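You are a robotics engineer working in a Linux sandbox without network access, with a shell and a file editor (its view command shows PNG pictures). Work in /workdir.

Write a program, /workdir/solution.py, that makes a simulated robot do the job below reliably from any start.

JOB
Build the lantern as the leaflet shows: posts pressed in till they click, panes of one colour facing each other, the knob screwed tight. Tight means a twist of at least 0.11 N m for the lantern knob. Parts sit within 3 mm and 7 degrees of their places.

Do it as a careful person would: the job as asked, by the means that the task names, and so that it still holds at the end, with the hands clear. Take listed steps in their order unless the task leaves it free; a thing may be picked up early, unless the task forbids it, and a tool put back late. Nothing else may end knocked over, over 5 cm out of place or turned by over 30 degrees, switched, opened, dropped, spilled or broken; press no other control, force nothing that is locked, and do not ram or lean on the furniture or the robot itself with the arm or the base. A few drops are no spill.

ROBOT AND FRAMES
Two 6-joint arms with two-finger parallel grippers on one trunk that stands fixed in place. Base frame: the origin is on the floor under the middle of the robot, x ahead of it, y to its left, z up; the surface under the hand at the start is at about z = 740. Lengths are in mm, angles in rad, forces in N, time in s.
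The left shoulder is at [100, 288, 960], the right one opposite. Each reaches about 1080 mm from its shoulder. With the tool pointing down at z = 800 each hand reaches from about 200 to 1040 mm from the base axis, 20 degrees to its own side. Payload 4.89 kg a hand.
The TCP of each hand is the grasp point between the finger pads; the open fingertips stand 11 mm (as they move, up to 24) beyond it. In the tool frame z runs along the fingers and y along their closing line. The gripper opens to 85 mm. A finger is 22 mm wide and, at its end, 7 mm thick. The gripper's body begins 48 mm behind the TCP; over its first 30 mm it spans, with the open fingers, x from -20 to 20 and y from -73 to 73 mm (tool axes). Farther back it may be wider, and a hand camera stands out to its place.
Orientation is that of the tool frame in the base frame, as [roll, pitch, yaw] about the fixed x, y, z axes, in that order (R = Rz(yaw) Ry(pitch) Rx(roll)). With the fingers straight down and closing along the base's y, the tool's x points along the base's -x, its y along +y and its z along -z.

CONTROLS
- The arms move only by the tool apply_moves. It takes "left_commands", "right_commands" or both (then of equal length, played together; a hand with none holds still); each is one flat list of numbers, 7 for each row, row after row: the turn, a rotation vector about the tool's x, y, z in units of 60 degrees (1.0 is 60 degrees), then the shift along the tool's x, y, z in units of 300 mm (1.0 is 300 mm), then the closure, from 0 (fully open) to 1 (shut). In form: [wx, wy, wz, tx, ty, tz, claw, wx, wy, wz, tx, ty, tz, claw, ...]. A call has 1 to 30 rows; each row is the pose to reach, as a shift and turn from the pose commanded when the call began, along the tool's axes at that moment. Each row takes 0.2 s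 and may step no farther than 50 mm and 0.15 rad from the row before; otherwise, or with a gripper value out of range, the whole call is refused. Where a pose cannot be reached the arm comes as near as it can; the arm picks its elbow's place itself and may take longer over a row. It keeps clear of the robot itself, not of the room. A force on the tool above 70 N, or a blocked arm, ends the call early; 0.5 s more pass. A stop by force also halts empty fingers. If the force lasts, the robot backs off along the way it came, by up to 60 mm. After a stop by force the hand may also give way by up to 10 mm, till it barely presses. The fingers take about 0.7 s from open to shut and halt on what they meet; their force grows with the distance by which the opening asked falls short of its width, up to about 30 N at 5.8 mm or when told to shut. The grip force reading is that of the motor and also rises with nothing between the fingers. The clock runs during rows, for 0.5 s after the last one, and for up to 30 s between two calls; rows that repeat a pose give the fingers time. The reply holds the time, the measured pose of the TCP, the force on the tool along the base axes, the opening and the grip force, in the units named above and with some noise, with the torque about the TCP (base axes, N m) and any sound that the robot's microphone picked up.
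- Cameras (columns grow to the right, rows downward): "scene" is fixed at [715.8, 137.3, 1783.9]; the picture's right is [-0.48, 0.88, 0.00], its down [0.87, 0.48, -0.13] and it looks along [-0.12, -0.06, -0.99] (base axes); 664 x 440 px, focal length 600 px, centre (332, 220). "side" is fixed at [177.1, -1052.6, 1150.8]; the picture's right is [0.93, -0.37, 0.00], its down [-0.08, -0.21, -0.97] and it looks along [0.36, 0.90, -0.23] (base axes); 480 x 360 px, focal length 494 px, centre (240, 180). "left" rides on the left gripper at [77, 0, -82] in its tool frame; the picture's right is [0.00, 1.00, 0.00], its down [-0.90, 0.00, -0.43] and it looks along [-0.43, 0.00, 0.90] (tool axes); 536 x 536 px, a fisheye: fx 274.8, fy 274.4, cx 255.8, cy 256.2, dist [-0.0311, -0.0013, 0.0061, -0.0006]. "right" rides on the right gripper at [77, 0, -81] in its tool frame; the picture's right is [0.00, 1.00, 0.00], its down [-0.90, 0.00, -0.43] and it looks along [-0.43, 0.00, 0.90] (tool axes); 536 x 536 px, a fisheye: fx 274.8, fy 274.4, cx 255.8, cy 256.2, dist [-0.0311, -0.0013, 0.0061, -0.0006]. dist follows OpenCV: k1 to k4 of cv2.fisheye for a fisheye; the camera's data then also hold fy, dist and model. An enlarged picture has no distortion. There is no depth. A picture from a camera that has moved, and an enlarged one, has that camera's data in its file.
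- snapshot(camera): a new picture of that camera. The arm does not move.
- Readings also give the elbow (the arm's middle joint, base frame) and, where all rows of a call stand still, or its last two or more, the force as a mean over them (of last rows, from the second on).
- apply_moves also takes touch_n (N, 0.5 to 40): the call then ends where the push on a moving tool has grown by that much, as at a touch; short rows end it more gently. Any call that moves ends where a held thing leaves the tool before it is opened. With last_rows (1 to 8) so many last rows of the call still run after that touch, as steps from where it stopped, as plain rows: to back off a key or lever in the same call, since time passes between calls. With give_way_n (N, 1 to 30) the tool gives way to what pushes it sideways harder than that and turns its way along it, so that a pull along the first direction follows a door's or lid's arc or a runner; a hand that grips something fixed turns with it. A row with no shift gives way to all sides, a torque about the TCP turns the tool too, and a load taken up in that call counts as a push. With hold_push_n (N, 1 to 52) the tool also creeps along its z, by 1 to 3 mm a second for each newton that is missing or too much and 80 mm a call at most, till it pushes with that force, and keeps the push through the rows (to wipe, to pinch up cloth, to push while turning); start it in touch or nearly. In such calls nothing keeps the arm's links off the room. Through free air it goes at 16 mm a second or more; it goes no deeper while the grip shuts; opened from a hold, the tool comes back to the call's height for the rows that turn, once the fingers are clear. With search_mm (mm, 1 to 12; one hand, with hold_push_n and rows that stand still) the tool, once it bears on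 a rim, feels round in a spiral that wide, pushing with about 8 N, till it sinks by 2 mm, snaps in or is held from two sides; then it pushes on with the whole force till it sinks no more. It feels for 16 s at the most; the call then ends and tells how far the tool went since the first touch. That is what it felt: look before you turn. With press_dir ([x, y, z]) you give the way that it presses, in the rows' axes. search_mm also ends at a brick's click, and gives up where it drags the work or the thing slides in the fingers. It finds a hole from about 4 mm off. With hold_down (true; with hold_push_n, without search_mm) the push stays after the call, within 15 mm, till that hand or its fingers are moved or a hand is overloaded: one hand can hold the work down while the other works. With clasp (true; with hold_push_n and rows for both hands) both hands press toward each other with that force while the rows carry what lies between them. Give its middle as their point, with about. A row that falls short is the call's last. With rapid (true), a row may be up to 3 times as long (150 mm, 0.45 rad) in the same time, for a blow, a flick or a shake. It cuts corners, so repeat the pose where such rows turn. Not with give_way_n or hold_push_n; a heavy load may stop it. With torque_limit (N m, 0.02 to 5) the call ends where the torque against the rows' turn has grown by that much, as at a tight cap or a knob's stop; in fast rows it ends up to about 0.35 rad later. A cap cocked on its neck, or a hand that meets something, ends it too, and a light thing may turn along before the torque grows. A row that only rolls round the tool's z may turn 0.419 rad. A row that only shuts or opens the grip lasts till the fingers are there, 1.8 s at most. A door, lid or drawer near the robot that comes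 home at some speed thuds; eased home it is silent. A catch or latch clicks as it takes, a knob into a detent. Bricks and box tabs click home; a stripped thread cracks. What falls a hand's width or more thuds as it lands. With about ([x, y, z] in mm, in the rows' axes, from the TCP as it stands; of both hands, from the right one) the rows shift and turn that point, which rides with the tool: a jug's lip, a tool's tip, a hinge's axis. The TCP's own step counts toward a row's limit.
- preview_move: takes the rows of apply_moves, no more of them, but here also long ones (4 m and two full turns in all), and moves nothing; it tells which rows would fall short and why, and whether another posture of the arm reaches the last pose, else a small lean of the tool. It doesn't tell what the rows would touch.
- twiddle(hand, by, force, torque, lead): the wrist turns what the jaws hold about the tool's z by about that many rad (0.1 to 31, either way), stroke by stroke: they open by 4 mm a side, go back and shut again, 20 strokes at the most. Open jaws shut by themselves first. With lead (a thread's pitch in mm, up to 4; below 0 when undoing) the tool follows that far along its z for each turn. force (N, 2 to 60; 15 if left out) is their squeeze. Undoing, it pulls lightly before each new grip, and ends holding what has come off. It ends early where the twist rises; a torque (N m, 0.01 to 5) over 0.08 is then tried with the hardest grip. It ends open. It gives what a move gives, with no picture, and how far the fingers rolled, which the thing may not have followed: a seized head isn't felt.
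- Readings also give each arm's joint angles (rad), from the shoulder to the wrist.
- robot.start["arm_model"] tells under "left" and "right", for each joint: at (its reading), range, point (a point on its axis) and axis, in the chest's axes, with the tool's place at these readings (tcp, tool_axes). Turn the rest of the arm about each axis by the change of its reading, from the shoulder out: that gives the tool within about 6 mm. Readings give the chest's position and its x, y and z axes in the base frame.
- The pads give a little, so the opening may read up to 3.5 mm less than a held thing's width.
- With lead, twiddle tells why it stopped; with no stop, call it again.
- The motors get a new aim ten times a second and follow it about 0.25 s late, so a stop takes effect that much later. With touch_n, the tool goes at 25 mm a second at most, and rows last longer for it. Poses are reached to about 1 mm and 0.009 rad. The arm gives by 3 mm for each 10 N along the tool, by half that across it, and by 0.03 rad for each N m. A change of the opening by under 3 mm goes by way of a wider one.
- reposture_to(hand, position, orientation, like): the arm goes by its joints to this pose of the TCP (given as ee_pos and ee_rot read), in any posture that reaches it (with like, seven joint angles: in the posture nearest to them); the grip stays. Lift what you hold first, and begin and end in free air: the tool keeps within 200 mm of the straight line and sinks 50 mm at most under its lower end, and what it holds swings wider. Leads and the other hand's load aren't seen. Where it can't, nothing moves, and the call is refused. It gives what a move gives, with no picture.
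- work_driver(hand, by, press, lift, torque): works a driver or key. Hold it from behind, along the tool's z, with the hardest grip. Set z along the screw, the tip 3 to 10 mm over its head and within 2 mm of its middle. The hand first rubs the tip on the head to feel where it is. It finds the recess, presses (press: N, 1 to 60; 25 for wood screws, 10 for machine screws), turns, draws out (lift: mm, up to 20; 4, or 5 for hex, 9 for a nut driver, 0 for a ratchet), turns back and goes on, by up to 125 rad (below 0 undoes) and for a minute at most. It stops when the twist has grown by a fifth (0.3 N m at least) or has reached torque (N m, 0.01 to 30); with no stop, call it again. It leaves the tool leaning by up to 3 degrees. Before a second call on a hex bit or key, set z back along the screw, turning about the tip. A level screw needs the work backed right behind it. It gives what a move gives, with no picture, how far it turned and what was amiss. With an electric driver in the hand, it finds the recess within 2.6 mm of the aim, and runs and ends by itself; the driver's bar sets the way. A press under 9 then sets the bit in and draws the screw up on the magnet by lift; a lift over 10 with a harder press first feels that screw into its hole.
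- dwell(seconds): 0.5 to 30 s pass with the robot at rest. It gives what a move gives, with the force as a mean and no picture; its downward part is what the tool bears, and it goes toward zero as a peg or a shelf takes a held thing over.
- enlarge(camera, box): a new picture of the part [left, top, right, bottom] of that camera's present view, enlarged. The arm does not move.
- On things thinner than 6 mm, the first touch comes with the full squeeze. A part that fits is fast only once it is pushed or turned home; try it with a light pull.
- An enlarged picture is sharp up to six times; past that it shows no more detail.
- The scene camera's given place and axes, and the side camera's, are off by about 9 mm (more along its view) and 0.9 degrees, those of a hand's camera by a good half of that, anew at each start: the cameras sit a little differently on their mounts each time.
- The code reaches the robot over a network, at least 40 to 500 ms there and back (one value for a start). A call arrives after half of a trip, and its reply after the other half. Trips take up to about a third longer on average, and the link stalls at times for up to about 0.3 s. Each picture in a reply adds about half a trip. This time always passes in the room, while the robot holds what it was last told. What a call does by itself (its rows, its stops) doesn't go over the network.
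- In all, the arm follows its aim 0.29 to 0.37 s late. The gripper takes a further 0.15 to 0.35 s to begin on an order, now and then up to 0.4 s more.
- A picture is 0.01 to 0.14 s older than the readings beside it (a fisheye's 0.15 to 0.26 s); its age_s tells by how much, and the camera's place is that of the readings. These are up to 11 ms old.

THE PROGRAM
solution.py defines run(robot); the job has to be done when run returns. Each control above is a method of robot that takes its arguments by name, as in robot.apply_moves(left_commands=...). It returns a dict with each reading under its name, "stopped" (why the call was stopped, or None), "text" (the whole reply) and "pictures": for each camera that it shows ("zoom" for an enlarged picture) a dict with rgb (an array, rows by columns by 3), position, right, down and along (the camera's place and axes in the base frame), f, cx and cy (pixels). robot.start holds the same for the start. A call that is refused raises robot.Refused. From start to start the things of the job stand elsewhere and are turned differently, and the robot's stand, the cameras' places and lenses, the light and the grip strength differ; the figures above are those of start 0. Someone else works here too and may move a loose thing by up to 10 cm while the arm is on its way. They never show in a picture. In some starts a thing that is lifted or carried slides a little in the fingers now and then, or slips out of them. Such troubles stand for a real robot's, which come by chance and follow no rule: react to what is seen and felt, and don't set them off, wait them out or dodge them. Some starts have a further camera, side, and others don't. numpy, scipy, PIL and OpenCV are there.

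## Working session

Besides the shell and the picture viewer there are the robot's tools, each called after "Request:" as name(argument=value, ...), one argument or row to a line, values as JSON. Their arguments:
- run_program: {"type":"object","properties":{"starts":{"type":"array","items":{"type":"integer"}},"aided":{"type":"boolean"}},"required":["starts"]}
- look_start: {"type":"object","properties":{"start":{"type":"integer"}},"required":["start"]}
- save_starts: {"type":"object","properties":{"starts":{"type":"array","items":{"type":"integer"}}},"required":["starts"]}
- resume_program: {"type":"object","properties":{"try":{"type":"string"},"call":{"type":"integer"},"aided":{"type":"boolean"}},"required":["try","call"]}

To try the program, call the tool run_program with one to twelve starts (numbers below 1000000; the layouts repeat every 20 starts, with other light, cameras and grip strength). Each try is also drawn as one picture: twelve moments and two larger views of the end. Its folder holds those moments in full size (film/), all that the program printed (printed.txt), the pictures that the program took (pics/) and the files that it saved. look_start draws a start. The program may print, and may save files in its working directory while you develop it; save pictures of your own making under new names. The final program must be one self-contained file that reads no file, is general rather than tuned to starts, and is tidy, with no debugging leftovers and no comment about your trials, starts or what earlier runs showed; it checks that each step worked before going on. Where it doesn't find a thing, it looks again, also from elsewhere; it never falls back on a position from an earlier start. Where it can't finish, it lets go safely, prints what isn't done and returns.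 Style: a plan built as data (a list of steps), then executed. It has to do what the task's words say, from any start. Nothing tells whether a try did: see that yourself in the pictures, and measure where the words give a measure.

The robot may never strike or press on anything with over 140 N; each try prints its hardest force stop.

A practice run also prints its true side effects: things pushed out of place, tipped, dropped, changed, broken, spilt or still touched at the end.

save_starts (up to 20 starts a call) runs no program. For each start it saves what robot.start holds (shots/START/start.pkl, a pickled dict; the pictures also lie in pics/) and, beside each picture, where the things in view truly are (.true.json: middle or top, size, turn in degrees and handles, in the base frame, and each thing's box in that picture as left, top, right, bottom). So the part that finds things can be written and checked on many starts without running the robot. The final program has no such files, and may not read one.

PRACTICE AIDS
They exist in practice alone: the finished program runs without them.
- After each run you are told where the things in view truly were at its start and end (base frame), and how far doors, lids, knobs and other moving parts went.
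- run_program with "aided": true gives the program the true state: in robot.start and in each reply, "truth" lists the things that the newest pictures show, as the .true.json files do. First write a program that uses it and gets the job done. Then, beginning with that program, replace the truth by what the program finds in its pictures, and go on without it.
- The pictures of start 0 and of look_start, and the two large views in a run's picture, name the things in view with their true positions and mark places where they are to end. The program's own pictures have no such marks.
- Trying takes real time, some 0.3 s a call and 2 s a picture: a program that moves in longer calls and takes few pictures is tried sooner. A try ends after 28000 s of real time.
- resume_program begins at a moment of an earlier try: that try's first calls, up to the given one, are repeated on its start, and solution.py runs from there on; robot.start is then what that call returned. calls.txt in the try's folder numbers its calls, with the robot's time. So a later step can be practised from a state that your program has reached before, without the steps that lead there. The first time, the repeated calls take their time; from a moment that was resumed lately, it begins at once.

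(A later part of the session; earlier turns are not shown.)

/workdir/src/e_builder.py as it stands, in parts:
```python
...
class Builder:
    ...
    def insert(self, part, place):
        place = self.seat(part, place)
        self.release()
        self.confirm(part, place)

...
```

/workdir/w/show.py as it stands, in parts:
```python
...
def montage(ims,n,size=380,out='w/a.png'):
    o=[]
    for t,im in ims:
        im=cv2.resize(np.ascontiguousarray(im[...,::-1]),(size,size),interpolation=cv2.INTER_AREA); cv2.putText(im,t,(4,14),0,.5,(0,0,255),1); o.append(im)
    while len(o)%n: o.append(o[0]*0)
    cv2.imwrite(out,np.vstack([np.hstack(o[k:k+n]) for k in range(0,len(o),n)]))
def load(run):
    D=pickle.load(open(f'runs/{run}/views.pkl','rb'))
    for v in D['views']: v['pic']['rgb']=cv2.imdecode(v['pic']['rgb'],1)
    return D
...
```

```bash
cd /workdir; cat src/c_vision.py src/d_hand.py
```

```text
# ---------------------------------------------------------------- vision

def camera_pose(picture):
    u, _, v = np.linalg.svd(np.array([picture[key] for key in ("right", "down", "along")]).T)
    return Pose(picture["position"], u @ v)


def pixels(lens, points):
    """Pixel coordinates of points given in the camera's frame."""
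    x, y, z = np.moveaxis(points, -1, 0)
    if lens.get("dist") is None:
        scale = 1 / np.maximum(z, 1.0)
    else:
        radius = np.hypot(x, y) + 1e-9
        angle = np.arctan2(radius, z)
        scale = angle * (1 + sum(k * angle ** (2 * i + 2) for i, k in enumerate(lens["dist"]))) / radius
    return np.stack([lens["cx"] + lens["f"] * x * scale, lens["cy"] + lens.get("fy", lens["f"]) * y * scale], -1)


class View:
    """A picture with the camera's pose, its colour measures and the regions that are hidden."""

    def __init__(self, picture, camera, white):
        self.lens, self.camera = picture, camera
        self.rgb = (picture["rgb"] / white).astype(np.float32)
        self.clear = np.zeros(self.rgb.shape[:2], np.uint8)
        self.clear[3:-3, 3:-3] = 1
        if picture.get("dist") is not None:
            rows, columns = np.indices(self.clear.shape)
            self.clear[np.hypot(columns - picture["cx"], rows - picture["cy"]) > 280] = 0
        self.tints = {}

    def tint(self, name):
        if name not in self.tints:
            r, g, b = cv2.split(cv2.GaussianBlur(self.rgb, (0, 0), 0.6))
            self.tints[name] = TINTS[name](r, g, b, r + g + b + 0.2)
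        return self.tints[name]

    def project(self, points):
        return pixels(self.lens, self.camera.inverse()(points))

    def without(self, solids):
        """The same view with the regions covered by these convex solids (world points) marked hidden."""
        view = copy.copy(self)
        view.clear = self.clear.copy()
        for corners in solids:
            hull = cv2.convexHull(np.clip(self.project(corners), -9000, 9000).astype(np.int32))
            cv2.fillConvexPoly(view.clear, hull, 0)
        return view

    def shows(self, uv):
        return map_coordinates(self.clear, [uv[..., 1], uv[..., 0]], order=0) > 0

    def flat(self, image, xs, ys, z):
        """The image resampled on a level grid at height z, and where that grid is in view."""
        uv = self.project(np.stack([*np.meshgrid(xs, ys, indexing="ij"), np.full((len(xs), len(ys)), z)], -1))
        uv = uv.astype(np.float32)
        return cv2.remap(image, uv, None, cv2.INTER_LINEAR), cv2.remap(self.clear, uv, None, cv2.INTER_NEAREST)


def candidates(view, edges, centre, radius, yaws, cell, count=3):
    """The likeliest upright poses of an outline within the radius round the centre, best first."""
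    pad = int(max(np.hypot(*edge.points[:, :2].T).max() for edge in edges) / cell) + 4
    steps = np.arange(-int(radius / cell) - pad, int(radius / cell) + pad + 1) * cell
    xs, ys, size = centre[0] + steps, centre[1] + steps, len(steps) - 2 * pad
    slopes, scores = {}, np.zeros((len(yaws), size, size), np.float32)
    for edge in edges:
        for point, outward in list(zip(edge.points, edge.outward))[::2]:
            key = edge.tint, round(point[2] / cell)
            if key not in slopes:
                level, seen = view.flat(np.clip(view.tint(edge.tint), 0, 1), xs, ys, centre[2] + point[2])
                level = cv2.GaussianBlur(level, (0, 0), 1.0)
                slopes[key] = [-slope * seen for slope in np.gradient(level)]
            for score, yaw in zip(scores, yaws):
                c, s = np.cos(yaw), np.sin(yaw)
                i, j = (pad + round(v / cell) for v in (c * point[0] - s * point[1], s * point[0] + c * point[1]))
                for slope, share in zip(slopes[key], (c * outward[0] - s * outward[1], s * outward[0] + c * outward[1])):
                    score += np.float32(share) * slope[i:i + size, j:j + size]
    best, found = scores.max(0), []
    for _ in range(count):
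        i, j = np.unravel_index(best.argmax(), best.shape)
        found.append(Pose([xs[pad + i], ys[pad + j], centre[2]], spin(yaws[scores[:, i, j].argmax()])))
        cv2.circle(best, (int(j), int(i)), 6, -1.0, -1)
    return found


def match(view, edges, pose, reach):
    """Looks across each visible edge point for the colour step; pose is the part's in the camera's frame.

    Gives the points, the steps' pixels, the normals in mm per pixel, and the steps' strengths.
    """
    eye, rows = pose.inverse().p, [(np.zeros((0, 3)), np.zeros((0, 2)), np.zeros((0, 2)), np.zeros(0))]
    for tint in sorted({edge.tint for edge in edges}):
        shown = []
        for edge in (edge for edge in edges if edge.tint == tint):
            ray = eye - edge.points
            slant = (ray * edge.outward).sum(1) / np.linalg.norm(ray, axis=1)
            keep = (slant > edge.slant[0]) & (slant < edge.slant[1]) & (edge.front is None or ray @ edge.front > 0)
            shown.append(np.stack([edge.points, edge.along, edge.outward], 1)[keep])
        points, along, outward = np.concatenate(shown).transpose(1, 0, 2)
        uv = pixels(view.lens, pose(points))
        tangent = pixels(view.lens, pose(points + 0.1 * along)) - uv
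        tangent /= np.linalg.norm(tangent, axis=1, keepdims=True)
        normal = tangent[:, ::-1] * [1, -1]
        normal *= np.sign(((pixels(view.lens, pose(points + 0.1 * outward)) - uv) * normal).sum(1))[:, None]
        keep = view.shows(uv - 3 * normal) & view.shows(uv + 3 * normal)
        if not keep.any():
            continue
        points, uv, tangent, normal = points[keep], uv[keep], tangent[keep], normal[keep]
        scale = np.linalg.norm(eye - points, axis=1) / view.lens["f"]
        if view.lens.get("dist") is None:
            scale *= pose(points)[:, 2] / np.linalg.norm(eye - points, axis=1)
        span = np.maximum(reach / scale, 2.0)[:, None]
        offsets = np.arange(-int(span.max()) - 5, int(span.max()) + 5.1, 0.5)
        spots = uv[:, None, None] + offsets[:, None, None] * normal[:, None, None] \
            + np.arange(-1.5, 2)[:, None] * tangent[:, None, None]
        profile = map_coordinates(view.tint(tint), [spots[..., 1], spots[..., 0]], order=1, mode="nearest").mean(2)
        drop = -9 * gaussian_filter1d(profile, 2.0, axis=1, order=1)
        peaks = (drop >= np.roll(drop, 1, 1)) & (drop >= np.roll(drop, -1, 1)) & (abs(offsets) <= span)
        merit = np.where(peaks, np.minimum(drop, 1.5) * (1 - 0.5 * (offsets / span) ** 2), 0)
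        each, i = np.arange(len(uv)), np.clip(merit.argmax(1), 1, len(offsets) - 2)
        before, peak, after = drop[each, i - 1], drop[each, i], drop[each, i + 1]
        offset = offsets[i] + np.clip(0.25 * (before - after) / np.minimum(before - 2 * peak + after, -1e-6), -0.5, 0.5)
        strength = np.clip((peak - 0.1) / 0.3, 0, 1) * (merit[each, i] > 0)
        rows.append((points, uv + offset[:, None] * normal, normal * scale[:, None], strength))
    return [np.concatenate(column) for column in zip(*rows)]


def adjust(sights, poses_for, spread, reach):
    """Finds the numbers x, expected near 0 with the given spread, that lay the edges on the pictures.

    Each sight is a view with edges; poses_for(x) gives the pose of the edges in each view's camera frame.
    Also gives the share of the edge points that agree.
    """
    spread = np.array(spread, float)
    x, free, agreement = np.zeros(len(spread)), np.flatnonzero(spread), 0.0
    for span in (reach, max(reach / 2, 1.0), max(reach / 4, 1.0), 1.0):
        matches = [match(view, edges, pose, span) for (view, edges), pose in zip(sights, poses_for(x))]

        def misses(x):
            return np.concatenate([((pixels(view.lens, pose(points)) - spots) * normals).sum(1) for
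                                   (view, _), pose, (points, spots, normals, _) in zip(sights, poses_for(x), matches)])

        strength = np.concatenate([m[3] for m in matches])
        pixel = np.concatenate([np.linalg.norm(m[2], axis=1) for m in matches])
        start, miss = x.copy(), misses(x)
        slope = np.array([(misses(x + 1e-3 * spread * (np.arange(len(x)) == k)) - miss) / 1e-3 for k in free]).T
        for width in (span, span / 2, span / 3, span / 4):
            left = miss + slope @ ((x - start)[free] / spread[free])
            weight = strength / (1 + (left / np.maximum(width, 0.5 * pixel)) ** 2) ** 2 / 0.3 ** 2
            step = np.linalg.solve(slope.T * weight @ slope + np.eye(len(free)),
                                   -slope.T @ (weight * left) - x[free] / spread[free])
            x[free] += step * spread[free]
        agreement = (strength * np.exp(-0.5 * (misses(x) / np.maximum(0.4, 0.7 * pixel)) ** 2)).sum() / max(len(miss), 12)
    return x, float(agreement)


def fit(sights, guess, spread, reach=4.0, pivot=(0, 0, 0)):
    """The pose near the guess that fits the sights, and the share of the outline that agrees."""
    seen = [view.camera.inverse() * guess for view, _ in sights]
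    x, agreement = adjust(sights, lambda x: [pose.nudged(x, pivot) for pose in seen], spread, reach)
    return guess.nudged(x, pivot), agreement


def search(view, part, guess, radius, cell, any_turn=False, count=3):
    """Upright poses of the part round the guess, each with its agreement, best first."""
    if not part.period:
        turns = np.zeros(1)
    elif any_turn:
        turns = np.arange(-part.period / 2, part.period / 2, 0.07)
    else:
        turns = np.zeros(1) if part is POST else np.arange(-3, 4) * 0.04
    spread = [4, 4, 0, 0, 0, 0.05 if len(turns) > 1 else 0]
    found = [fit([(view, part.edges)], pose, spread, 2 + cell)
             for pose in candidates(view, part.edges, guess.p, radius, guess.yaw + turns, cell, count)]
    return sorted(found, key=lambda result: -result[1])


# ---------------------------------------------------------------- one arm with its camera

def gripper_solids(width):
    """Convex pieces of the gripper in the tool frame: first those that its camera sees, then the others."""
    tip = np.sqrt(57.15 ** 2 - (width / 2 - 5) ** 2) - 33.15
    seen = [box(20, 20, (-70, -47))]
    for side in (-1, 1):
        inner = side * width / 2
        seen.append(box(12, (inner, inner + side * 10), (tip + 1, tip - 40)))
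        seen.append(np.r_[box(15, (inner + side * 4, inner + side * 26), (tip - 38, tip - 50)),
                          box(20, (side * 8, side * (56 + 0.2 * width)), (-65, -80))])
    return seen, [box((-54, -20), 13, (-82, -120)), box((65, 98), 13, (-79, -115)), drum(39, (-100, -200))]


class Hand:
    def __init__(self, robot, side):
        self.robot, self.side, self.sign = robot, side, 1 if side == "left" else -1
        self.sounds = ""
        self.read(robot.start)
        self.start = self.tool.p
        self.pivot = np.array([60.0, 420.0 * self.sign])
        self.aim, self.doubt, self.opening = self.tool, np.full(3, 0.5), 85.0
        self.lens = robot.start["pictures"][side]
        self.mount = self.tool.inverse() * camera_pose(self.lens)
        self.correction, self.table = Pose(), TABLE
        first = View(self.lens, camera_pose(self.lens), 1.0)
        colours, seen = first.flat(first.rgb, np.arange(330, 760, 8.0), np.arange(-450, 450, 8.0), TABLE)
        colours = colours[seen > 0]
        self.white = np.median(colours[colours.sum(1) > 0.8 * np.median(colours.sum(1))], axis=0)
        self.load, self.hold = None, None

    def read(self, reply):
        def reading(name):
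            return np.array(reply[f"{self.side}_{name}"], float)

        self.tool = Pose(reading("ee_pos"), Rotation.from_euler("xyz", reading("ee_rot")).as_matrix())
        self.width, self.torque = float(reading("gripper_width")), reading("ft_torque")
        self.stopped, self.text = reply.get("stopped"), reply.get("text", "")
        self.sounds += "".join(row for row in self.text.splitlines() if row.startswith("heard"))

    def play(self, poses, **options):
        """Runs one call through the poses and keeps track of the commanded pose, to which rows refer."""
        back, rows = self.aim.inverse(), []
        for pose in poses:
            step = back * pose
            rows += [*turn_of(step.R) / (np.pi / 3), *step.p / 300, 1 - self.opening / 85]
        path = [self.aim, *poses]
        self.read(self.robot.apply_moves(**{f"{self.side}_commands": [float(v) for v in rows]}, **options))
        end = poses[-1]
        if self.stopped or "hold_push_n" in options or np.linalg.norm(self.tool.p - end.p) > 6:
            self.resume(min(path[::-1], key=lambda pose: apart(pose.p, self.tool.p)))
        elif np.linalg.norm(end.p - self.aim.p) > 3:
            gain = self.doubt / (self.doubt + (0.25 if "touch_n" in options else 3.0))
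            self.aim = Pose(end.p + gain * (self.tool.p - end.p), end.R @ turn(0.1 * turn_of(end.R.T @ self.tool.R)))
            self.doubt = (1 - gain) * self.doubt + 0.02
        else:
            self.aim = end

    def resume(self, expected):
        """After a call that ended by itself, takes the commanded pose from the expected and the measured one."""
        if apart(expected.p, self.tool.p) < 3 and np.linalg.norm(turn_of(expected.R.T @ self.tool.R)) < 0.03:
            self.aim, self.doubt = expected.at_height(self.tool.p[2]), self.doubt + [0.1, 0.1, 4.0]
        else:
            self.aim, self.doubt = self.tool, np.full(3, 4.0)

    def follow(self, legs, rest=0, **options):
        """Moves straight through each (pose, mm per row) in turn, then rests for so many rows."""
        poses, here = [], self.aim
        for goal, step in legs:
            swing = goal.yaw - here.yaw
            lean = turn_of((spin(swing) @ here.R).T @ goal.R)
            count = int(max(np.linalg.norm(goal.p - here.p) / step, (abs(swing) + np.linalg.norm(lean)) / 0.13)) + 1
            poses += [Pose(here.p + (goal.p - here.p) * t, spin(swing * t) @ here.R @ turn(lean * t))
                      for t in np.arange(1, count + 1) / count]
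            here = goal
        poses += [here] * rest
        while poses:
            size = len(poses) if len(poses) <= 30 else min(30, len(poses) - rest - 1)
            if np.linalg.norm(poses[0].p - self.aim.p) > 49.5:
                raise Trouble(f"the {self.side} hand fell short of its path")
            self.play(poses[:size], **options)
            poses = [] if self.stopped else poses[size:]
        if self.load and self.width < max(1.2, self.load.width - 5):
            name, self.load = self.load.name, None
            raise Trouble(f"the {name} slipped out of the fingers")
        if self.stopped and not options:
            raise Trouble(f"the {self.side} hand was stopped on its way")

    def feel(self, goal, force, rest=0):
        """Moves slowly to the goal; tells whether it touched something on the way."""
        self.follow([(goal, 5.0)], rest, touch_n=force)
        return bool(self.stopped)

    def grip(self, opening):
        self.opening = opening
        self.play([self.aim])

    def look(self, points=None):
        """A view of these world points, enlarged, or else the camera's whole picture."""
        for _ in range(3):
            expected = self.tool * self.mount
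            if points is None:
                picture = self.robot.snapshot(camera=self.side)["pictures"][self.side]
            else:
                uv = np.clip(pixels(self.lens, (expected * self.correction).inverse()(points)), 0, 536)
                size = np.clip(np.ptp(uv, axis=0).max(), 60, 400)
                corner = np.clip((uv.min(0) + uv.max(0) - size) / 2, 0, 536 - size)
                window = [int(v) for v in (*corner, *(corner + size))]
                picture = self.robot.enlarge(camera=self.side, box=window)["pictures"]["zoom"]
            camera = camera_pose(picture)
            self.tool = camera * self.mount.inverse()
            if np.linalg.norm(camera.p - expected.p) < 0.35:
                break
        view = View(picture, camera * self.correction, self.white)
        return view.without([self.tool(solid) for solid in gripper_solids(self.width)[0]])

    def reaches(self, point):
        return apart(point, self.pivot) < 890

    def easy_yaw(self, point):
        return 0.4 * np.arctan2(point[1] - self.pivot[1], point[0] - self.pivot[0])
```

```bash
cd /workdir; cat src/e_builder.py src/f_plan.py w/devtail.py w/mk.sh
```

```text
# ---------------------------------------------------------------- building

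def footprint(part, pose):
    """Points over the part's ground plan, at the height of its top."""
    xs, ys = (np.linspace(-half, half, int(half / 4) + 2) for half in part.solid[:, :2].max(0))
    points = np.array([[x, y, part.height] for x in xs for y in ys])
    if not part.period:
        points[:, :2] *= np.minimum(1, xs[-1] / (np.hypot(*points[:, :2].T) + 1e-9))[:, None]
    return pose(points)


def surroundings(part, pose, margin):
    """Points that enclose the part with a margin to its sides."""
    half = part.solid[:, :2].max(0) + margin
    return pose(box(half[0], half[1], (0, part.height)) if part.period else drum(half[0], (0, part.height)))


def clearance(tool, opening, obstacles):
    """The least gap between the gripper in this pose and obstacles given by points on their tops."""
    seen, others = gripper_solids(opening)
    points = tool(np.concatenate([((s[:, None] + s) / 2)[np.triu_indices(len(s))] for s in seen + others[:2]]
                                 + others[2:]))
    gaps = points[:, None] - obstacles[np.hypot(*(obstacles - tool.p)[:, :2].T) < 160]
    return float(np.maximum(np.hypot(gaps[..., 0], gaps[..., 1]), gaps[..., 2]).min(initial=99.0))


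class Builder:
    def __init__(self, robot):
        self.robot = robot
        self.hands = [Hand(robot, "left"), Hand(robot, "right")]
        self.hand = None
        self.base = None                                     # pose of the lantern's base
        self.built = []                                      # (part, its pose in the base's frame)
        self.sightings = {part: [] for part in LOOSE_PARTS}  # where each part may be, likeliest first
        self.racks = {}
        self.clutter = np.zeros((0, 3))                      # points on things that are no parts of the lantern

    # ---- getting about

    def use(self, hand):
        """Makes this the working hand and parks the other one."""
        if hand is not self.hand:
            self.hand = self.hands[hand is self.hands[0]]
            self.park()
            self.hand = hand
        return hand

    def park(self):
        side = max(self.hand.start[1], 360) if self.hand.sign > 0 else -400
        self.travel(Pose([480, side, TABLE + 330], pointing_down(0)))

    def hand_for(self, *points):
        def strain(hand):
            return max(apart(point, hand.pivot) for point in points) - 40 * (hand is self.hand)

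        return self.use(min(self.hands, key=strain))

    def obstacles(self, but=None, lantern=True):
        """Points on the tops of all known things, without the loose part at the pose given."""
        things = list(self.racks.items())
        things += [(part, pose) for part, poses in self.sightings.items() for pose in poses
                   if but is None or apart(pose.p, but.p) > 15]
        if lantern and self.base:
            things += [(BASE, self.base)] + [(part, self.base * place) for part, place in self.built]
        return np.concatenate([self.clutter] + [footprint(part, pose) for part, pose in things])

    def travel(self, goal, rest=0):
        """Rises, crosses over everything on the way and comes down to the goal."""
        hand, start = self.hand, self.hand.aim
        points = self.obstacles()
        way = (goal.p - start.p)[:2]
        share = np.clip((points - start.p)[:, :2] @ way / (way @ way + 1e-9), 0, 1)
        near = np.hypot(*((points - start.p)[:, :2] - np.outer(share, way)).T) < 140
        tallest = points[near, 2].max(initial=TABLE + 40) if self.racks else TABLE + 130
        level = tallest + (hand.load.grip + HOVER if hand.load else 55)
        speed = 30.0 if hand.load else 45.0
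        legs = [(goal.at_height(max(level, goal.p[2])), speed), (goal, 25.0)]
        if start.p[2] < level - 3:
            legs[:0] = [(start.at_height(min(level, start.p[2] + 25)), 9.0), (start.at_height(level), 25.0)]
        hand.follow(legs, rest)
        if np.linalg.norm(hand.tool.p - goal.p) > 10:
            raise Trouble(f"the {hand.side} hand cannot reach {goal.p.round()}")

    def roomiest(self, tools, opening, obstacles):
        """The index of the tool pose with most room and an easy posture, and that room."""
        rooms = np.array([clearance(tool, opening, obstacles) for tool in tools])
        twists = np.array([abs(tool.yaw - self.hand.easy_yaw(tool.p)) for tool in tools])
        leans = np.array([np.arccos(np.clip(-tool.R[2, 2], -1, 1)) for tool in tools])
        best = int(np.argmax(np.minimum(rooms, 18) - 5 * twists - 25 * leans - 99 * (twists > 2.0)))
        return best, rooms[best]

    # ---- finding things

    def lookout(self, index=0):
        """A whole picture from high above the working hand's half of the table."""
        x, y = LOOKOUTS[index % len(LOOKOUTS)]
        self.travel(Pose([x, y * self.hand.sign, TABLE + 330], pointing_down(0)), REST)
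        return self.hand.look()

    def scan(self, view, part):
        """Poses of the part anywhere on the table in this view, with their agreement, best first."""
        middle = Pose([560, np.clip(view.camera.p[1], -110, 110), self.hand.table])
        return search(view, part, middle, 360, 3.0, any_turn=True, count=6)

    def find_base(self):
        for index in range(2 * len(LOOKOUTS)):
            self.use(self.hands[1 - index % 2])
            pose, agreement = self.scan(self.lookout(index // 2), BASE)[0]
            if agreement > 0.45:
                self.base = Pose(pose.p, spin(nearest(pose.yaw, QUARTER)))
                return
        raise Trouble("the base is not in sight")

    def calibrate(self, hand):
        """Finds how the hand's camera really sits on its mount, from several views of the base."""
        self.use(hand)
        sights = []
        for yaw, roll, aside, height in CALIBRATION_VIEWS:
            yaw *= hand.sign
            R = spin(yaw) @ turn([-roll * hand.sign, 0, 0]) @ pointing_down(0)
            spot = self.base.p + spin(yaw) @ [55, 0, 26] + [0, aside * hand.sign, 0]
            self.travel(Pose(spot - R[:, 2] * height, R), REST)
            view = hand.look(surroundings(BASE, self.base, 25))
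            pose, agreement = search(view, BASE, self.base, 30, 1.5, count=1)[0]
            if agreement < 0.15:
                self.find_base()
                raise Trouble("the base is not where it was seen")
            sights.append((view, BASE.edges))
        base, correction = self.base.at_height(TABLE), Pose()
        for reach in (25, 6):
            cameras = [view.camera * correction for view, _ in sights]
            x, agreement = adjust(sights, lambda x: [camera.nudged(x[:6]).inverse() * base.nudged(x[6:])
                                                     for camera in cameras],
                                  [6, 6, 8, 0.015, 0.015, 0.015, 15, 15, 1, 0, 0, 0.05], reach)
            base, correction = base.nudged(x[6:]), correction.nudged(x[:6])
        if agreement < 0.65:
            self.find_base()
            raise Trouble(f"the {hand.side} camera's views of the base disagree")
        hand.correction, hand.table, self.base = hand.correction * correction, base.p[2], base

    def survey(self, parts=LOOSE_PARTS, index=0, ruled_out=()):
        """Looks over the table with both hands and notes where the parts are."""
        views = []
        for hand in sorted(self.hands, key=lambda hand: hand is not self.hand):
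            self.use(hand)
            views.append(self.lookout(index))
        for sought in dict.fromkeys(part.rack or part for part in parts):
            found = [(pose, agreement - max(0, abs(pose.p[1]) - 400) / 300, view)
                     for view in views for pose, agreement in self.scan(view, sought)
                     if apart(pose.p, self.base.p) > 70 and all(apart(pose.p, other.p) > 20 for other in ruled_out)]
            pose, agreement, view = max(found, key=lambda result: result[1], default=(None, 0, None))
            for part in (part for part in LOOSE_PARTS if sought in (part, part.rack)):
                self.sightings[part] = [] if agreement < 0.25 else self.slots(view, part, pose) if part.rack else [pose]
            if sought not in LOOSE_PARTS and agreement >= 0.25:
                self.racks[sought] = pose
        self.map_clutter(views)

    def slots(self, view, part, rack):
        """The places in the rack where the part may stand: nearest first, but those showing its colour before others."""
        rack = Pose(rack.p, spin(nearest(rack.yaw, np.pi)))
        poses = [rack * Pose([x, 0, part.foot], spin(0 if part is POST else QUARTER)) for x in SLOTS]
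        if part is POST:
            return poses

        def colour(pose):
            uv = view.project(pose([[x, y, 92] for x in range(-30, 31, 10) for y in (-2, 0, 2)]))
            return -np.clip(map_coordinates(view.tint(part.edges[0].tint), uv.T[::-1], order=1), -1, 1).mean()

        return sorted(poses, key=colour)

    def map_clutter(self, views):
        """Notes the places that look like neither bare table nor a known thing."""
        known = [surroundings(part, pose, 8) for part, poses in self.sightings.items() for pose in poses]
        known += [surroundings(part, pose, 8) for part, pose in [(BASE, self.base), *self.racks.items()]]
        known += [surroundings(part, self.base * place, 8) for part, place in self.built]
        xs, ys = np.arange(220, 960, 6.0), np.arange(-560, 560, 6.0)
        odd, bare = np.zeros((2, len(xs), len(ys)), bool)
        for view in views:
            view = view.without(known)
            colours, seen = view.flat(view.rgb, xs, ys, TABLE + 10)
            plain = (np.ptp(colours, axis=2) < 0.2 * colours.max(2)) & (colours.max(2) > 0.5)
            odd, bare = odd | (seen > 0) & ~plain, bare | (seen > 0) & plain
        rows, columns = np.nonzero(odd & ~bare)
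        self.clutter = np.c_[xs[rows], ys[columns], np.full(len(rows), TABLE + 38)]

    def lantern_sights(self, view, with_load=True):
        """The edges of the lantern that are fit to measure it by, each with the view that masks what hides them."""
        hand, members = self.hand, [(BASE, Pose())] + self.built
        if hand.load and with_load:
            view = view.without([surroundings(hand.load, hand.tool * hand.hold, 2),
                                 surroundings(hand.load, (hand.tool * hand.hold).shifted(-12 * UP), 2)])
        parts = [part for part, _ in members]
        shown = members[parts.index(FRAME):] if FRAME in parts else [m for m in members if m[0] in (BASE, POST)]
        sights = []
        for part, place in shown:
            hiding = [surroundings(other, self.base * spot, 1.5 + 3 * (other is BASE)) for other, spot in members
                      if spot is not place and (spot.p[2] + other.height > place.p[2] + part.height + 1
                                                or other is BASE and part is FRAME)]
            sights.append((view.without(hiding), placed(pin(110, 119) if part is POST else part.edges, place)))
        return sights

    def lantern_window(self):
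        top = max([26] + [place.p[2] + part.height for part, place in self.built])
        low = 120 if any(part is FRAME for part, _ in self.built) else 20
        return self.base(np.r_[box(76, 76, (low, low + 20)), box(60, 60, (low, top))])

    def measure_lantern(self):
        """Updates the lantern's pose from here, searching wider if it has moved; tells how far it had."""
        before = self.base = self.base.at_height(self.hand.table)
        pose, agreement = fit(self.lantern_sights(self.hand.look(self.lantern_window())), before, [3, 3, 0, 0, 0, 0.04], 8)
        if agreement > 0.5:
            self.base = pose
            return apart(pose.p, before.p)
        for index in range(-1, len(LOOKOUTS)):
            view = self.hand.look() if index < 0 else self.lookout(index)
            edges = [edge for _, edges in self.lantern_sights(view) for edge in edges]
            found = []
            for guess in candidates(view, edges, before.p, 150, before.yaw + np.arange(-11, 12) * 0.07, 2.5, 4):
                self.base = guess
                found.append(fit(self.lantern_sights(view), guess, [4, 4, 0, 0, 0, 0.05], 5))
            self.base, agreement = max(found, key=lambda result: result[1])
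            if agreement > 0.45:
                return 99.0
            self.base = before
        raise Trouble("the lantern is not in sight")

    # ---- picking up

    def grasps(self, part, pose):
        """The ways to take the part, each as the part's pose turned by its symmetry and the tool's pose."""
        hand, options = self.hand, []
        for yaw in (pose.yaw + np.arange(0, 6.28, part.period)) if part.period else np.arange(-5, 6) * 0.35:
            turned = Pose(pose.p, spin(yaw))
            for lean in (0, 0.4, -0.4) if part is KNOB else (0,):
                options.append((turned, turned * Pose([0, -hand.sign * part.bar, part.grip],
                                                      turn([0, lean, 0]) @ pointing_down(0))))
        return options

    def hover_over(self, part, guess):
        """Looks at the place from above; gives the part's pose and the grasp, or None if the part isn't there."""
        hand = self.hand
        for _ in range(3):
            options = self.grasps(part, guess)
            guess, grasp = options[self.roomiest([tool for _, tool in options], part.opening, self.obstacles(guess))[0]]
            hand.opening = part.opening
            aside = guess.R @ [0, 30 * (part.rack is PANE_RACK), 0]
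            self.travel(grasp.shifted(aside + UP * (part.height - part.grip + 115)), REST)
            guess = guess.at_height(hand.table + part.foot)
            pose, agreement = search(hand.look(surroundings(part, guess, 22)), part, guess, 20, 1.0)[0]
            if agreement > 0.45:
                return pose, pose * guess.inverse() * grasp.at_height(guess.p[2] + part.grip)
            if part.rack:
                return None
            guess, agreement = search(hand.look(), part, guess, 130, 2.0, any_turn=True)[0]
            if agreement < 0.45 or apart(guess.p, self.base.p) < 70:
                return None
            self.sightings[part][0] = guess
        return None

    def locate(self, part):
        """Finds the part and leaves the working hand above it; gives the part's pose and the grasp."""
        ruled_out = []
        for index in range(len(LOOKOUTS) + 1):
            while self.sightings[part]:
                guess = self.sightings[part][0]
                self.hand_for(guess.p, self.base.p)
                found = self.hover_over(part, guess)
                if found:
                    self.sightings[part][0] = found[0]
                    return found
                self.sightings[part].pop(0)
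                ruled_out += [] if part.rack else [guess]
            if index < len(LOOKOUTS):
                self.survey([part], index, ruled_out)
        raise Trouble(f"the {part.name} is not in sight")
< truncated lines 276-298 >
...old(self):
        """Updates how the part sits in the fingers; it may have slid down between them."""
        hand, part = self.hand, self.hand.load
        pose = hand.tool * hand.hold
        view = hand.look(np.r_[surroundings(part, pose, 3), surroundings(part, pose.shifted(-15 * UP), 3)])
        pose, found = hand.tool * hand.hold, []
        spread = [0.4, 0.25, 5, 0.02 if part.bar else 0.003, 0.012, part.swivel * bool(part.period)]
        for slide in range(0, int(part.height - part.grip) + 22, 4):
            guess = pose.shifted(-slide * UP)
            seen, agreement = fit([(view, part.held_edges or part.edges)], guess, spread, 3,
                                  guess.inverse()(hand.tool.p))
            found.append((agreement - 0.003 * slide, seen))
        agreement, seen = max(found, key=lambda result: result[0])
        if agreement > 0.25:
            hand.hold = hand.tool.inverse() * seen
        return agreement > 0.25

    # ---- putting down

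    def release(self):
        hand, part = self.hand, self.hand.load
        hand.load = None
        hand.grip(part.opening)
        hand.follow([(hand.aim.shifted(25 * UP), 8.0), (hand.aim.shifted(UP * (part.height - part.grip + 110)), 25.0)],
                    REST)

    def set_down(self, pose):
        """Lowers the load by touch to this pose on the table or in its rack, and lets go."""
        hand, part = self.hand, self.hand.load
        self.travel((pose * hand.hold.inverse()).shifted(UP * (HOVER + 20)), REST)
        self.measure_hold()
        hand.feel((pose * hand.hold.inverse()).shifted(-4 * UP), 5)
        self.release()
        self.sightings[part][:1] = [pose]

    def make_room(self, part):
        """Moves the part to a free place if it lies too near the lantern to be gripped once that is built."""
        if self.sightings[part] and np.abs(self.base.inverse()(self.sightings[part][0].p)[:2]).max() > 65 + 75:
            return
        self.take(part)
        hand, here = self.hand, self.hand.source
        obstacles = self.obstacles(here)
        spots = [np.array([x, y, here.p[2]]) for x in np.arange(320, max(self.base.p[0], 560), 15.0)
                 for y in np.arange(-330, 330, 15.0)]
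        spots = [spot for spot in spots if hand.reaches(spot) and apart(spot, self.base.p) > 180]
        spot = max(spots, key=lambda spot: min(np.hypot(*(obstacles - spot)[:, :2].T).min(), 65)
                   - 0.03 * apart(spot, here.p))
        self.set_down(Pose(spot, here.R))

    def seat_options(self, part, place):
        """The part's place in the base's frame, turned by its symmetry so that the tool has most room."""
        places = [Pose(place.p, place.R @ spin(yaw)) for yaw in np.arange(0, 6.28, part.period or QUARTER)]
        tools = [self.base * place * self.hand.hold.inverse() for place in places]
        return places[self.roomiest(tools, part.opening, self.obstacles(self.hand.source, lantern=False))[0]]

    def line_up(self, part, place):
        """Brings the load above its place, measures both and gives the tool's pose for the seated part."""
        hand = self.hand
        for _ in range(4):
            above = (self.base * place * hand.hold.inverse()).shifted(UP * (part.entry + HOVER))
            self.travel(above.shifted(above.R @ [0, 3.5 * hand.hold.p[1] * bool(part.bar), 0]), REST)
            if part.bar:
                moved = self.measure_lantern()
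                self.travel(above, REST)
                self.measure_hold()
            else:
                self.measure_hold()
                moved = self.measure_lantern()
            if moved < 6:
                return self.base * place * hand.hold.inverse()
        raise Trouble("the lantern cannot be measured")

    def stands_proud(self, place):
        """How far the load's underside is above its place."""
        return (self.hand.tool * self.hand.hold).p[2] - (self.base * place).p[2]

    def lower_in(self, part, place):
        """Lowers the load into its place, working it in if it catches; tells whether it is home."""
        hand = self.hand
        goal = self.line_up(part, place)
        hand.sounds = ""
        hand.follow([(goal.at_height(hand.aim.p[2] - 2), 10.0)])
        if not hand.feel(goal.shifted(UP * (part.entry + 5)), part.push):
            hand.feel(goal.shifted(-3.5 * UP), part.push)
        for radius in (1.5, 2.5, None):
            if self.stands_proud(place) > 1.2 or part.clicks and "snap" not in hand.sounds:
                hand.follow([(hand.aim, 1.0)], 2)
                self.measure_hold()
            proud = self.stands_proud(place)
            if proud < 1.2 and (not part.clicks or "snap" in hand.sounds):
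                return True
            if radius is None or proud > part.entry + 6:
                return False
            middle = hand.aim
            hand.play([middle.shifted(spin(0.52 * k) @ [radius * min(1, k / 5), 0, 0]) for k in range(1, 25)]
                      + [middle] * 2, hold_push_n=0.7 * part.push)
            if self.stands_proud(place) > 1.2:
                hand.feel(hand.aim.shifted(-UP * (self.stands_proud(place) + 3.5)), part.push)

    def seat(self, part, place):
        """Takes the part and seats it; the fingers stay shut. Gives its place, turned as it was used."""
        self.take(part)
        place = self.seat_options(part, place)
        for _ in range(4):
            if self.lower_in(part, place):
                return place
            self.hand.follow([(self.hand.aim.shifted(UP * max(0, part.entry + 12 - self.stands_proud(place))), 8.0)])
        raise Trouble(f"the {part.name} does not go into its place")

    def confirm(self, part, place):
        """Checks in a picture that the released part sits in its place."""
        hand = self.hand
        for poses in self.sightings.values():
            poses[:] = [pose for pose in poses if apart(pose.p, hand.source.p) > 15]
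        self.built.append((part, place))
        self.measure_lantern()
        expected = self.base * place
        seen, agreement = fit([(hand.look(surroundings(part, expected, 8)), part.edges)], expected,
                              [2, 2, 0, 0, 0, 0.02 * bool(part.period)], 3)
        if agreement < 0.25 or apart(seen.p, expected.p) > 2.5:
            self.built.pop()
            raise Trouble(f"the {part.name} does not sit in its place")

    def insert(self, part, place):
        place = self.seat(part, place)
        self.release()
        self.confirm(part, place)

    def screw_on(self, part, place):
        """Sets the knob on the stud and turns it until the wrist feels that it is tight."""
        self.make_room(part)
        self.seat(part, place.shifted(THREAD * UP))
        hand = self.hand
        for _ in range(6):
            hand.read(self.robot.twiddle(hand=hand.side, by=25, lead=1.0, torque=TIGHT))
            hand.resume(hand.tool)
            if hand.stopped:
                break
        self.release()
        self.confirm(part, place)

    def back_off(self):
        """Leaves the working hand empty and raised; a part that it holds goes back to where it came from."""
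        hand = self.hand
        if hand.load:
            self.set_down(hand.source)
        else:
            hand.follow([(hand.aim.at_height(max(hand.aim.p[2], TABLE + 240)), 12.0)])

    def withdraw(self):
        for hand in self.hands:
            self.hand = hand
            self.park()


# ---------------------------------------------------------------- the plan

def place(x, y, z, yaw=0.0):
    return Pose([x, y, z], spin(yaw))


def make_plan(builder):
    """The steps as (what is done, action, arguments), in the leaflet's order."""
    left, right = builder.hands
    return [
        ("find the base", builder.find_base, ()),
        ("tune the right camera", builder.calibrate, (right,)),
        ("tune the left camera", builder.calibrate, (left,)),
        ("find the parts", builder.survey, ()),
        ("lay the knob within reach", builder.make_room, (KNOB,)),
        ("set the dish into the ring", builder.insert, (DISH, place(0, 0, 26))),
        ("stand the candle in the dish", builder.insert, (CANDLE, place(0, 0, 30))),
        ("press in the first post", builder.insert, (POST, place(48, -48, 16))),
        ("press in the second post", builder.insert, (POST, place(48, 48, 16))),
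        ("press in the third post", builder.insert, (POST, place(-48, -48, 16))),
        ("press in the fourth post", builder.insert, (POST, place(-48, 48, 16))),
        ("slide in the first orange pane", builder.insert, (ORANGE, place(48, 0, 26, QUARTER))),
        ("slide in the second orange pane, facing it", builder.insert, (ORANGE, place(-48, 0, 26, QUARTER))),
        ("slide in the first green pane", builder.insert, (GREEN, place(0, -48, 26))),
        ("slide in the second green pane, facing it", builder.insert, (GREEN, place(0, 48, 26))),
        ("lay the frame on the posts", builder.insert, (FRAME, place(0, 0, 126))),
        ("set the hood into the frame", builder.insert, (HOOD, place(0, 0, 131))),
        ("screw the knob tight", builder.screw_on, (KNOB, place(0, 0, 179))),
    ]


def carry_out(builder, title, action, arguments):
    """Tries one step a few times; tells whether it is done."""
    for _ in range(TRIES):
        try:
            action(*arguments)
            return True
        except (Trouble, builder.robot.Refused) as trouble:
            print(f"{title}: {trouble}")
        try:
            builder.back_off()
        except (Trouble, builder.robot.Refused) as trouble:
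            print(f"{title}: {trouble}")
    return False


def run(robot):
    builder = Builder(robot)
    plan = make_plan(builder)
    while plan and carry_out(builder, *plan[0]):
        plan.pop(0)
    carry_out(builder, "take the hands away", builder.withdraw, ())
    print("Not done: " + "; ".join(step[0] for step in plan) if plan else "The lantern is built.")


# ==== development tail
import pickle, time, traceback, sys
_run=run
def run(robot):
    LOG=open('log.txt','w'); OUT=[]; S={'T':robot.start.get('truth') or [],'t':0,'n':0,'B':None}
    np.set_printoptions(precision=2,suppress=True,linewidth=200)
    def log(*a): print(*a,file=LOG,flush=True)
    G=Builder.__init__.__globals__
    def P(p): return f"[{p.p[0]:.1f} {p.p[1]:.1f} {p.p[2]:.1f} y{np.degrees(p.yaw):.1f}]"
    def rel(h): return f"[{h.p[0]:.2f} {h.p[1]:.2f} {h.p[2]:.1f} r{np.degrees(turn_of(h.R@pointing_down(0))).round(1)}]"
    def tr(name,p):
        c=[t for t in S['T'] if t['name'].endswith(name) or name in t['name'] and name=='post holder']
        if not c: return ''
        t=min(c,key=lambda t:apart(t['centre'],p.p))
        return f"true({t['centre'][0]-p.p[0]:+.1f} {t['centre'][1]-p.p[1]:+.1f} {t['foot_top_z'][0]-p.p[2]:+.1f} y{np.degrees(nearest(np.radians(t['yaw'])-p.yaw,QUARTER)):+.1f} t{t['tilt']})"
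    class Proxy:
        start=robot.start; Refused=robot.Refused
        def __getattr__(s,k):
            def f(**a):
                r=getattr(robot,k)(**a); S['n']+=1; S['t']=r.get('t',S['t'])
                T=r.get('truth')
                if T: S['T']=T+[u for u in S['T'] if u['name'] not in {t['name'] for t in T}]
                x=[l[:130] for l in r.get('text','').split('\n') if l and not l.startswith(('left_','right_','chest','t:','left j','right j','stops so far'))]
                x=[('touch' if 'as much as was asked' in l else l) for l in x]
                if x and k not in('enlarge','snapshot'):
                    h=S['B'].hand; log(f'      #{S["n"]} {S["t"]} {k}',r.get(h.side+'_ee_pos'),'F',r.get(h.side+'_wrist_force'),'w',r.get(h.side+'_gripper_width'),x)
                return r
            return f
    def wrap(cls,name,after):
        old=getattr(cls,name)
        def new(self,*a,**k):
            r=old(self,*a,**k); after(self,r,*a); return r
        setattr(cls,name,new)
    oi=Builder.__init__
    def init(self,r): S['B']=self; oi(self,r)
    Builder.__init__=init
    def onlook(h,view,*a):
        pic=dict(view.lens); pic['rgb']=cv2.imencode('.png',pic['rgb'],[cv2.IMWRITE_PNG_COMPRESSION,1])[1]; B=S['B']
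        t=lambda p:None if p is None else (p.p.copy(),p.R.copy())
        OUT.append(dict(side=h.side,tag=sys._getframe(2).f_code.co_name,pic=pic,camera=t(view.camera),tool=t(h.tool),width=h.width,white=h.white,table=h.table,truth=S['T'],
            base=t(B.base),built=[(p.name,t(q)) for p,q in B.built],load=h.load and h.load.name,hold=t(h.hold),call=S['n'],fits=[]))
    wrap(Hand,'look',onlook)
    of=G['fit']
    def fit2(sights,guess,*a,**k):
        p,q=of(sights,guess,*a,**k); S['q']=q; S['fit']=p
        if OUT: OUT[-1]['fits'].append(((guess.p,guess.R),(p.p,p.R),q))
        return p,q
    G['fit']=fit2
    oa=G['adjust']
    def adj2(*a):
        x,q=oa(*a); S['aq']=q; return x,q
    G['adjust']=adj2
    def bestq(): return max([f[2] for f in OUT[-1]['fits']] or [0])
    V=lambda: f'v{len(OUT)-1} q{bestq():.2f}'
    wrap(Builder,'find_base',lambda B,r:log('  base',V(),P(B.base),tr('base',B.base)))
    wrap(Builder,'calibrate',lambda B,r,h:log('  calib',h.side,h.correction.p,np.degrees(turn_of(h.correction.R)),'q%.2f'%S['aq'],P(B.base),tr('base',B.base)))
    wrap(Builder,'survey',lambda B,r,*a:log('  survey',f'v{len(OUT)-1}',*[f'\n     {p.name} {P(v[0])} {tr(p.name,v[0])}' if v else f'\n     {p.name} NONE' for p,v in B.sightings.items()]))
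    wrap(Builder,'hover_over',lambda B,r,p,g:log('  look',B.hand.side,V(),*((P(r[0]),tr(p.name,r[0])) if r else ('MISS',P(g)))))
    wrap(Builder,'take',lambda B,r,p:log('  took',V(),P(B.hand.source),'w',B.hand.width,'hold',rel(B.hand.hold)))
    wrap(Builder,'measure_hold',lambda B,r:log('  hold',V(),rel(B.hand.hold),tr(B.hand.load.name,B.hand.tool*B.hand.hold)))
    wrap(Builder,'measure_lantern',lambda B,r:log('  lantern',V(),P(B.base),'moved %.1f'%r,tr('base',B.base)))
    wrap(Builder,'lower_in',lambda B,r,p,pl:log('  lowered',r,((B.hand.tool*B.hand.hold).p-(B.base*pl).p).round(1),tr(p.name,B.base*pl)))
    wrap(Builder,'confirm',lambda B,r,p,pl:log('  confirm',V(),(S['fit'].p-(B.base*pl).p)[:2].round(1),tr(p.name,B.base*pl)))
    wrap(Hand,'play',lambda h,r,poses:None)
    op=Hand.play
    def play(h,poses,**o):
        op(h,poses,**o)
        if 'hold_push_n' in o: log('      wiggled to',h.tool.p)
    Hand.play=play
    oc=G['carry_out']
    def co(B,title,*a):
        log(f'{title} (#{S["n"]} t={S["t"]})'); return oc(B,title,*a)
    G['carry_out']=co
    G['print']=lambda *a,**k:(log('!!',*a),sys.stdout.write(' '.join(map(str,a))+'\n')) if not k else __builtins__['print'](*a,**k) if isinstance(__builtins__,dict) else __builtins__.print(*a,**k)
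    try: _run(Proxy())
    finally: pickle.dump(dict(views=OUT),open('views.pkl','wb'))
#!/bin/bash
cd /workdir; cat src/[a-f]_*.py > w/final.py
if [ "$1" = final ]; then cp w/final.py solution.py; else cat w/final.py w/devtail.py > solution.py; fi
python3 -c "import solution" && wc -l w/final.py
```

```bash
cd /workdir; grep -n "def take" -A26 src/e_builder.py; cat w/t3.py; cat w/show.py; ls shots/0 shots/0/pics; ls runs/011_start0
```

```text
277:    def take(self, part):
278-        """Grips the part where it stands."""
279-        pose, grasp = self.locate(part)
280-        hand = self.hand
281-        hand.follow([(grasp.shifted(UP * (part.height - part.grip + 70)), 15.0)])
282-        if hand.feel(grasp.shifted(8 * UP), 6) or hand.feel(grasp, 6, REST):
283-            raise Trouble(f"the fingers met something on the way to the {part.name}")
284-        pose, agreement = fit([(hand.look(surroundings(part, pose, 5)), part.edges)], pose,
285-                              [1, 1, 0, 0, 0, 0.005 * bool(part.period)], 2.5)
286-        if agreement < 0.3:
287-            raise Trouble(f"the {part.name} is not between the fingers")
288-        hand.grip(0)
289-        if not max(1.2, part.width - 4) < hand.width < part.width + 2.5:
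290-            hand.grip(part.opening)
291-            raise Trouble(f"the fingers did not close on the {part.name}")
292-        hold, planned = hand.tool.inverse() * pose, grasp.inverse() * pose
293-        hold.p[1] = hand.sign * part.bar
294-        if part is not HOOD:
295-            hold.R = turn([0, turn_of(planned.R @ pointing_down(0))[1], 0]) @ pointing_down(0)
296-        hand.load, hand.hold, hand.source = part, hold, pose
297-
298-    def measure_hold(self):
299-        """Updates how the part sits in the fingers; it may have slid down between them."""
300-        hand, part = self.hand, self.hand.load
301-        pose = hand.tool * hand.hold
302-        view = hand.look(np.r_[surroundings(part, pose, 3), surroundings(part, pose.shifted(-15 * UP), 3)])
303-        pose, found = hand.tool * hand.hold, []
import sys,pickle,json,glob,time
exec(open('w/final.py').read())
class Rb: pass
for s in range(20):
    S=pickle.load(open(f'shots/{s}/start.pkl','rb')); r=Rb(); r.start=S; B=Builder(r); T={}
    for f in glob.glob(f'shots/{s}/pics/*.true.json'):
        for t in json.load(open(f))['things']: T[t['name']]=t
    o=[]; t0=time.time()
    for part in (BASE,POST_RACK,PANE_RACK,DISH,CANDLE,FRAME,HOOD,KNOB):
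        t=[v for k,v in T.items() if k.endswith(part.name)]
        if not t: continue
        F=[]
        for h in B.hands:
            B.hand=h; v=View(h.lens,camera_pose(h.lens),h.white).without([h.tool(x) for x in gripper_solids(85)[0]]); F+=B.scan(v,part)
        g=[q for p,q in F if apart(p.p,t[0]['centre'])<22]; b=[q for p,q in F if apart(p.p,t[0]['centre'])>=22]
        o.append(f"{part.name[:6]} {max(g,default=0):.2f}/{max(b,default=0):.2f}"+('!' if max(g,default=0)<=max(b,default=0) else ' '))
    print(s,*o,'%.0fs'%(time.time()-t0))
import sys,pickle,cv2,numpy as np
def montage(ims,n,size=380,out='w/a.png'):
    o=[]
    for t,im in ims:
        im=cv2.resize(np.ascontiguousarray(im[...,::-1]),(size,size),interpolation=cv2.INTER_AREA); cv2.putText(im,t,(4,14),0,.5,(0,0,255),1); o.append(im)
    while len(o)%n: o.append(o[0]*0)
    cv2.imwrite(out,np.vstack([np.hstack(o[k:k+n]) for k in range(0,len(o),n)]))
def load(run):
    D=pickle.load(open(f'runs/{run}/views.pkl','rb'))
    for v in D['views']: v['pic']['rgb']=cv2.imdecode(v['pic']['rgb'],1)
    return D
if __name__=='__main__':
    V=load(sys.argv[1])['views']
    if len(sys.argv)<3: print([(i,v['tag']) for i,v in enumerate(V)])
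    else: montage([(f"{i} {V[int(i)]['tag']}",V[int(i)]['pic']['rgb']) for i in sys.argv[4:]],int(sys.argv[2]),int(sys.argv[3]))
shots/0:
pics
start.pkl

shots/0/pics:
000_left.json
000_left.png
000_left.true.json
000_right.json
000_right.png
000_right.true.json
000_scene.json
000_scene.png
000_scene.true.json
000_side.json
000_side.png
000_side.true.json
calls.txt
film
film.png
pics
printed.txt
solution.py
```

View /workdir/start0/pics/000_scene.png

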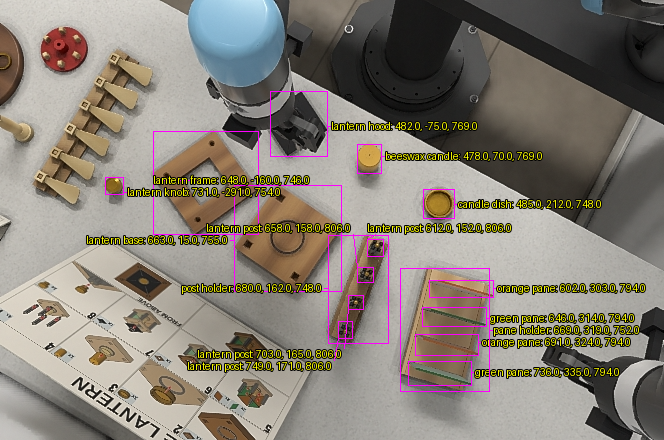

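```bash
cd /workdir; python3 -c "
import sys; sys.path.insert(0,'w')
from show import *
D=load('009_start2'); V=D['views']
for i in (0,1,7,13,14,15): print(i,V[i]['tag'],V[i]['pic']['rgb'].shape,V[i]['pic']['f'])
montage([(str(i),V[i]['pic']['rgb']) for i in (7,13)],2,700)
"; python3 - <<'E'
import json,glob,numpy as np
R={}
for s in range(20):
    T={}
    for f in glob.glob(f'/workdir/shots/{s}/pics/*.true.json'):
        for t in json.load(open(f))['things']: T[t['name']+(str(round(t['centre'][0])) if 'post' in t['name'][-4:] or t['name'].endswith('pane') else '')]=t
    print(s,' '.join(f"{k.split()[-1][:4] if 'holder' not in k else k[:4]+'H'}({t['centre'][0]:.0f},{t['centre'][1]:.0f})" for k,t in sorted(T.items()) if not k[-1].isdigit()))
E
```

```text
0 start (536, 536, 3) 274.8
1 start (536, 536, 3) 274.8
7 survey (536, 536, 3) 274.8
13 survey (536, 536, 3) 274.8
14 dish look (536, 536, 3) 1132.6
15 dish at (536, 536, 3) 946.4
0 cand(478,70) dish(485,212) base(663,15) fram(648,-160) hood(482,-75) knob(731,-291) paneH(669,319) postH(680,162)
1 cand(466,155) dish(741,114) base(598,111) fram(751,-125) hood(496,-81) knob(486,-216) paneH(612,380) postH(577,246)
2 cand(515,170) dish(804,66) vane(634,-373) base(668,35) fram(752,-195) hood(537,-122) knob(557,33) paneH(677,329)
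3 cand(484,169) dish(564,122) vane(538,-323) base(729,74) fram(669,-185) hood(496,-24) knob(497,-178) paneH(653,366)
4 cand(445,-170) dish(462,166) vane(584,-423) base(690,-14) fram(719,-234) hood(561,-196) knob(466,50) paneH(621,262)
5 cand(407,-282) dish(385,124) base(627,36) fram(632,-232) hood(476,-128) knob(575,-99) leaf(876,-28) paneH(452,318)
6 cand(380,206) dish(595,-212) base(654,-55) fram(496,-28) hood(455,-202) knob(341,-281) paneH(584,233) postH(471,119)
7 cand(374,-62) dish(530,-56) base(339,250) fram(617,-223) hood(367,-174) knob(477,-248) leaf(831,-8) postH(571,90)
8 cand(767,122) dish(590,-157) vane(538,-373) base(633,23) fram(730,-187) hood(487,-43) knob(467,-247) paneH(596,280)
9 cand(454,-193) dish(693,220) base(511,41) fram(603,-191) hood(665,109) knob(682,13) paneH(490,321) postH(442,159)
10 cand(418,-141) dish(407,-37) base(571,-90) fram(692,-301) hood(525,-295) knob(766,-11) paneH(605,217) postH(612,96)
11 cand(411,-257) dish(534,-1) base(653,43) fram(695,-189) hood(457,138) knob(397,-82) paneH(669,309) postH(632,175)
12 cand(597,-116) dish(316,42) base(478,-74) fram(526,-272) hood(358,-353) knob(340,-58) leaf(800,-128) paneH(533,216)
13 cand(737,-332) dish(504,-141) base(732,-1) fram(660,-222) hood(555,0) knob(539,-214) paneH(624,261) postH(659,129)
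14 cand(370,-202) dish(392,-69) base(612,-79) fram(608,-304) hood(413,-366) knob(453,-182) leaf(823,-61) postH(586,51)
15 cand(469,-58) dish(521,77) vane(538,-373) base(709,23) fram(764,-204) hood(555,-20) knob(595,-284) paneH(576,321)
16 cand(560,-81) dish(467,25) base(736,-7) fram(758,-244) hood(573,-183) knob(453,-170) paneH(617,234) postH(668,125)
17 cand(518,102) dish(814,-93) base(628,-55) fram(744,-280) hood(473,-71) knob(465,-351) paneH(700,228) postH(699,69)
18 cand(305,-213) dish(402,145) vane(628,-473) base(343,-87) fram(681,-306) hood(371,-338) knob(486,-139) paneH(565,208)
19 cand(343,112) dish(647,22) base(481,7) fram(551,-286) hood(342,-301) knob(499,-133) leaf(806,-25) paneH(516,276)
```

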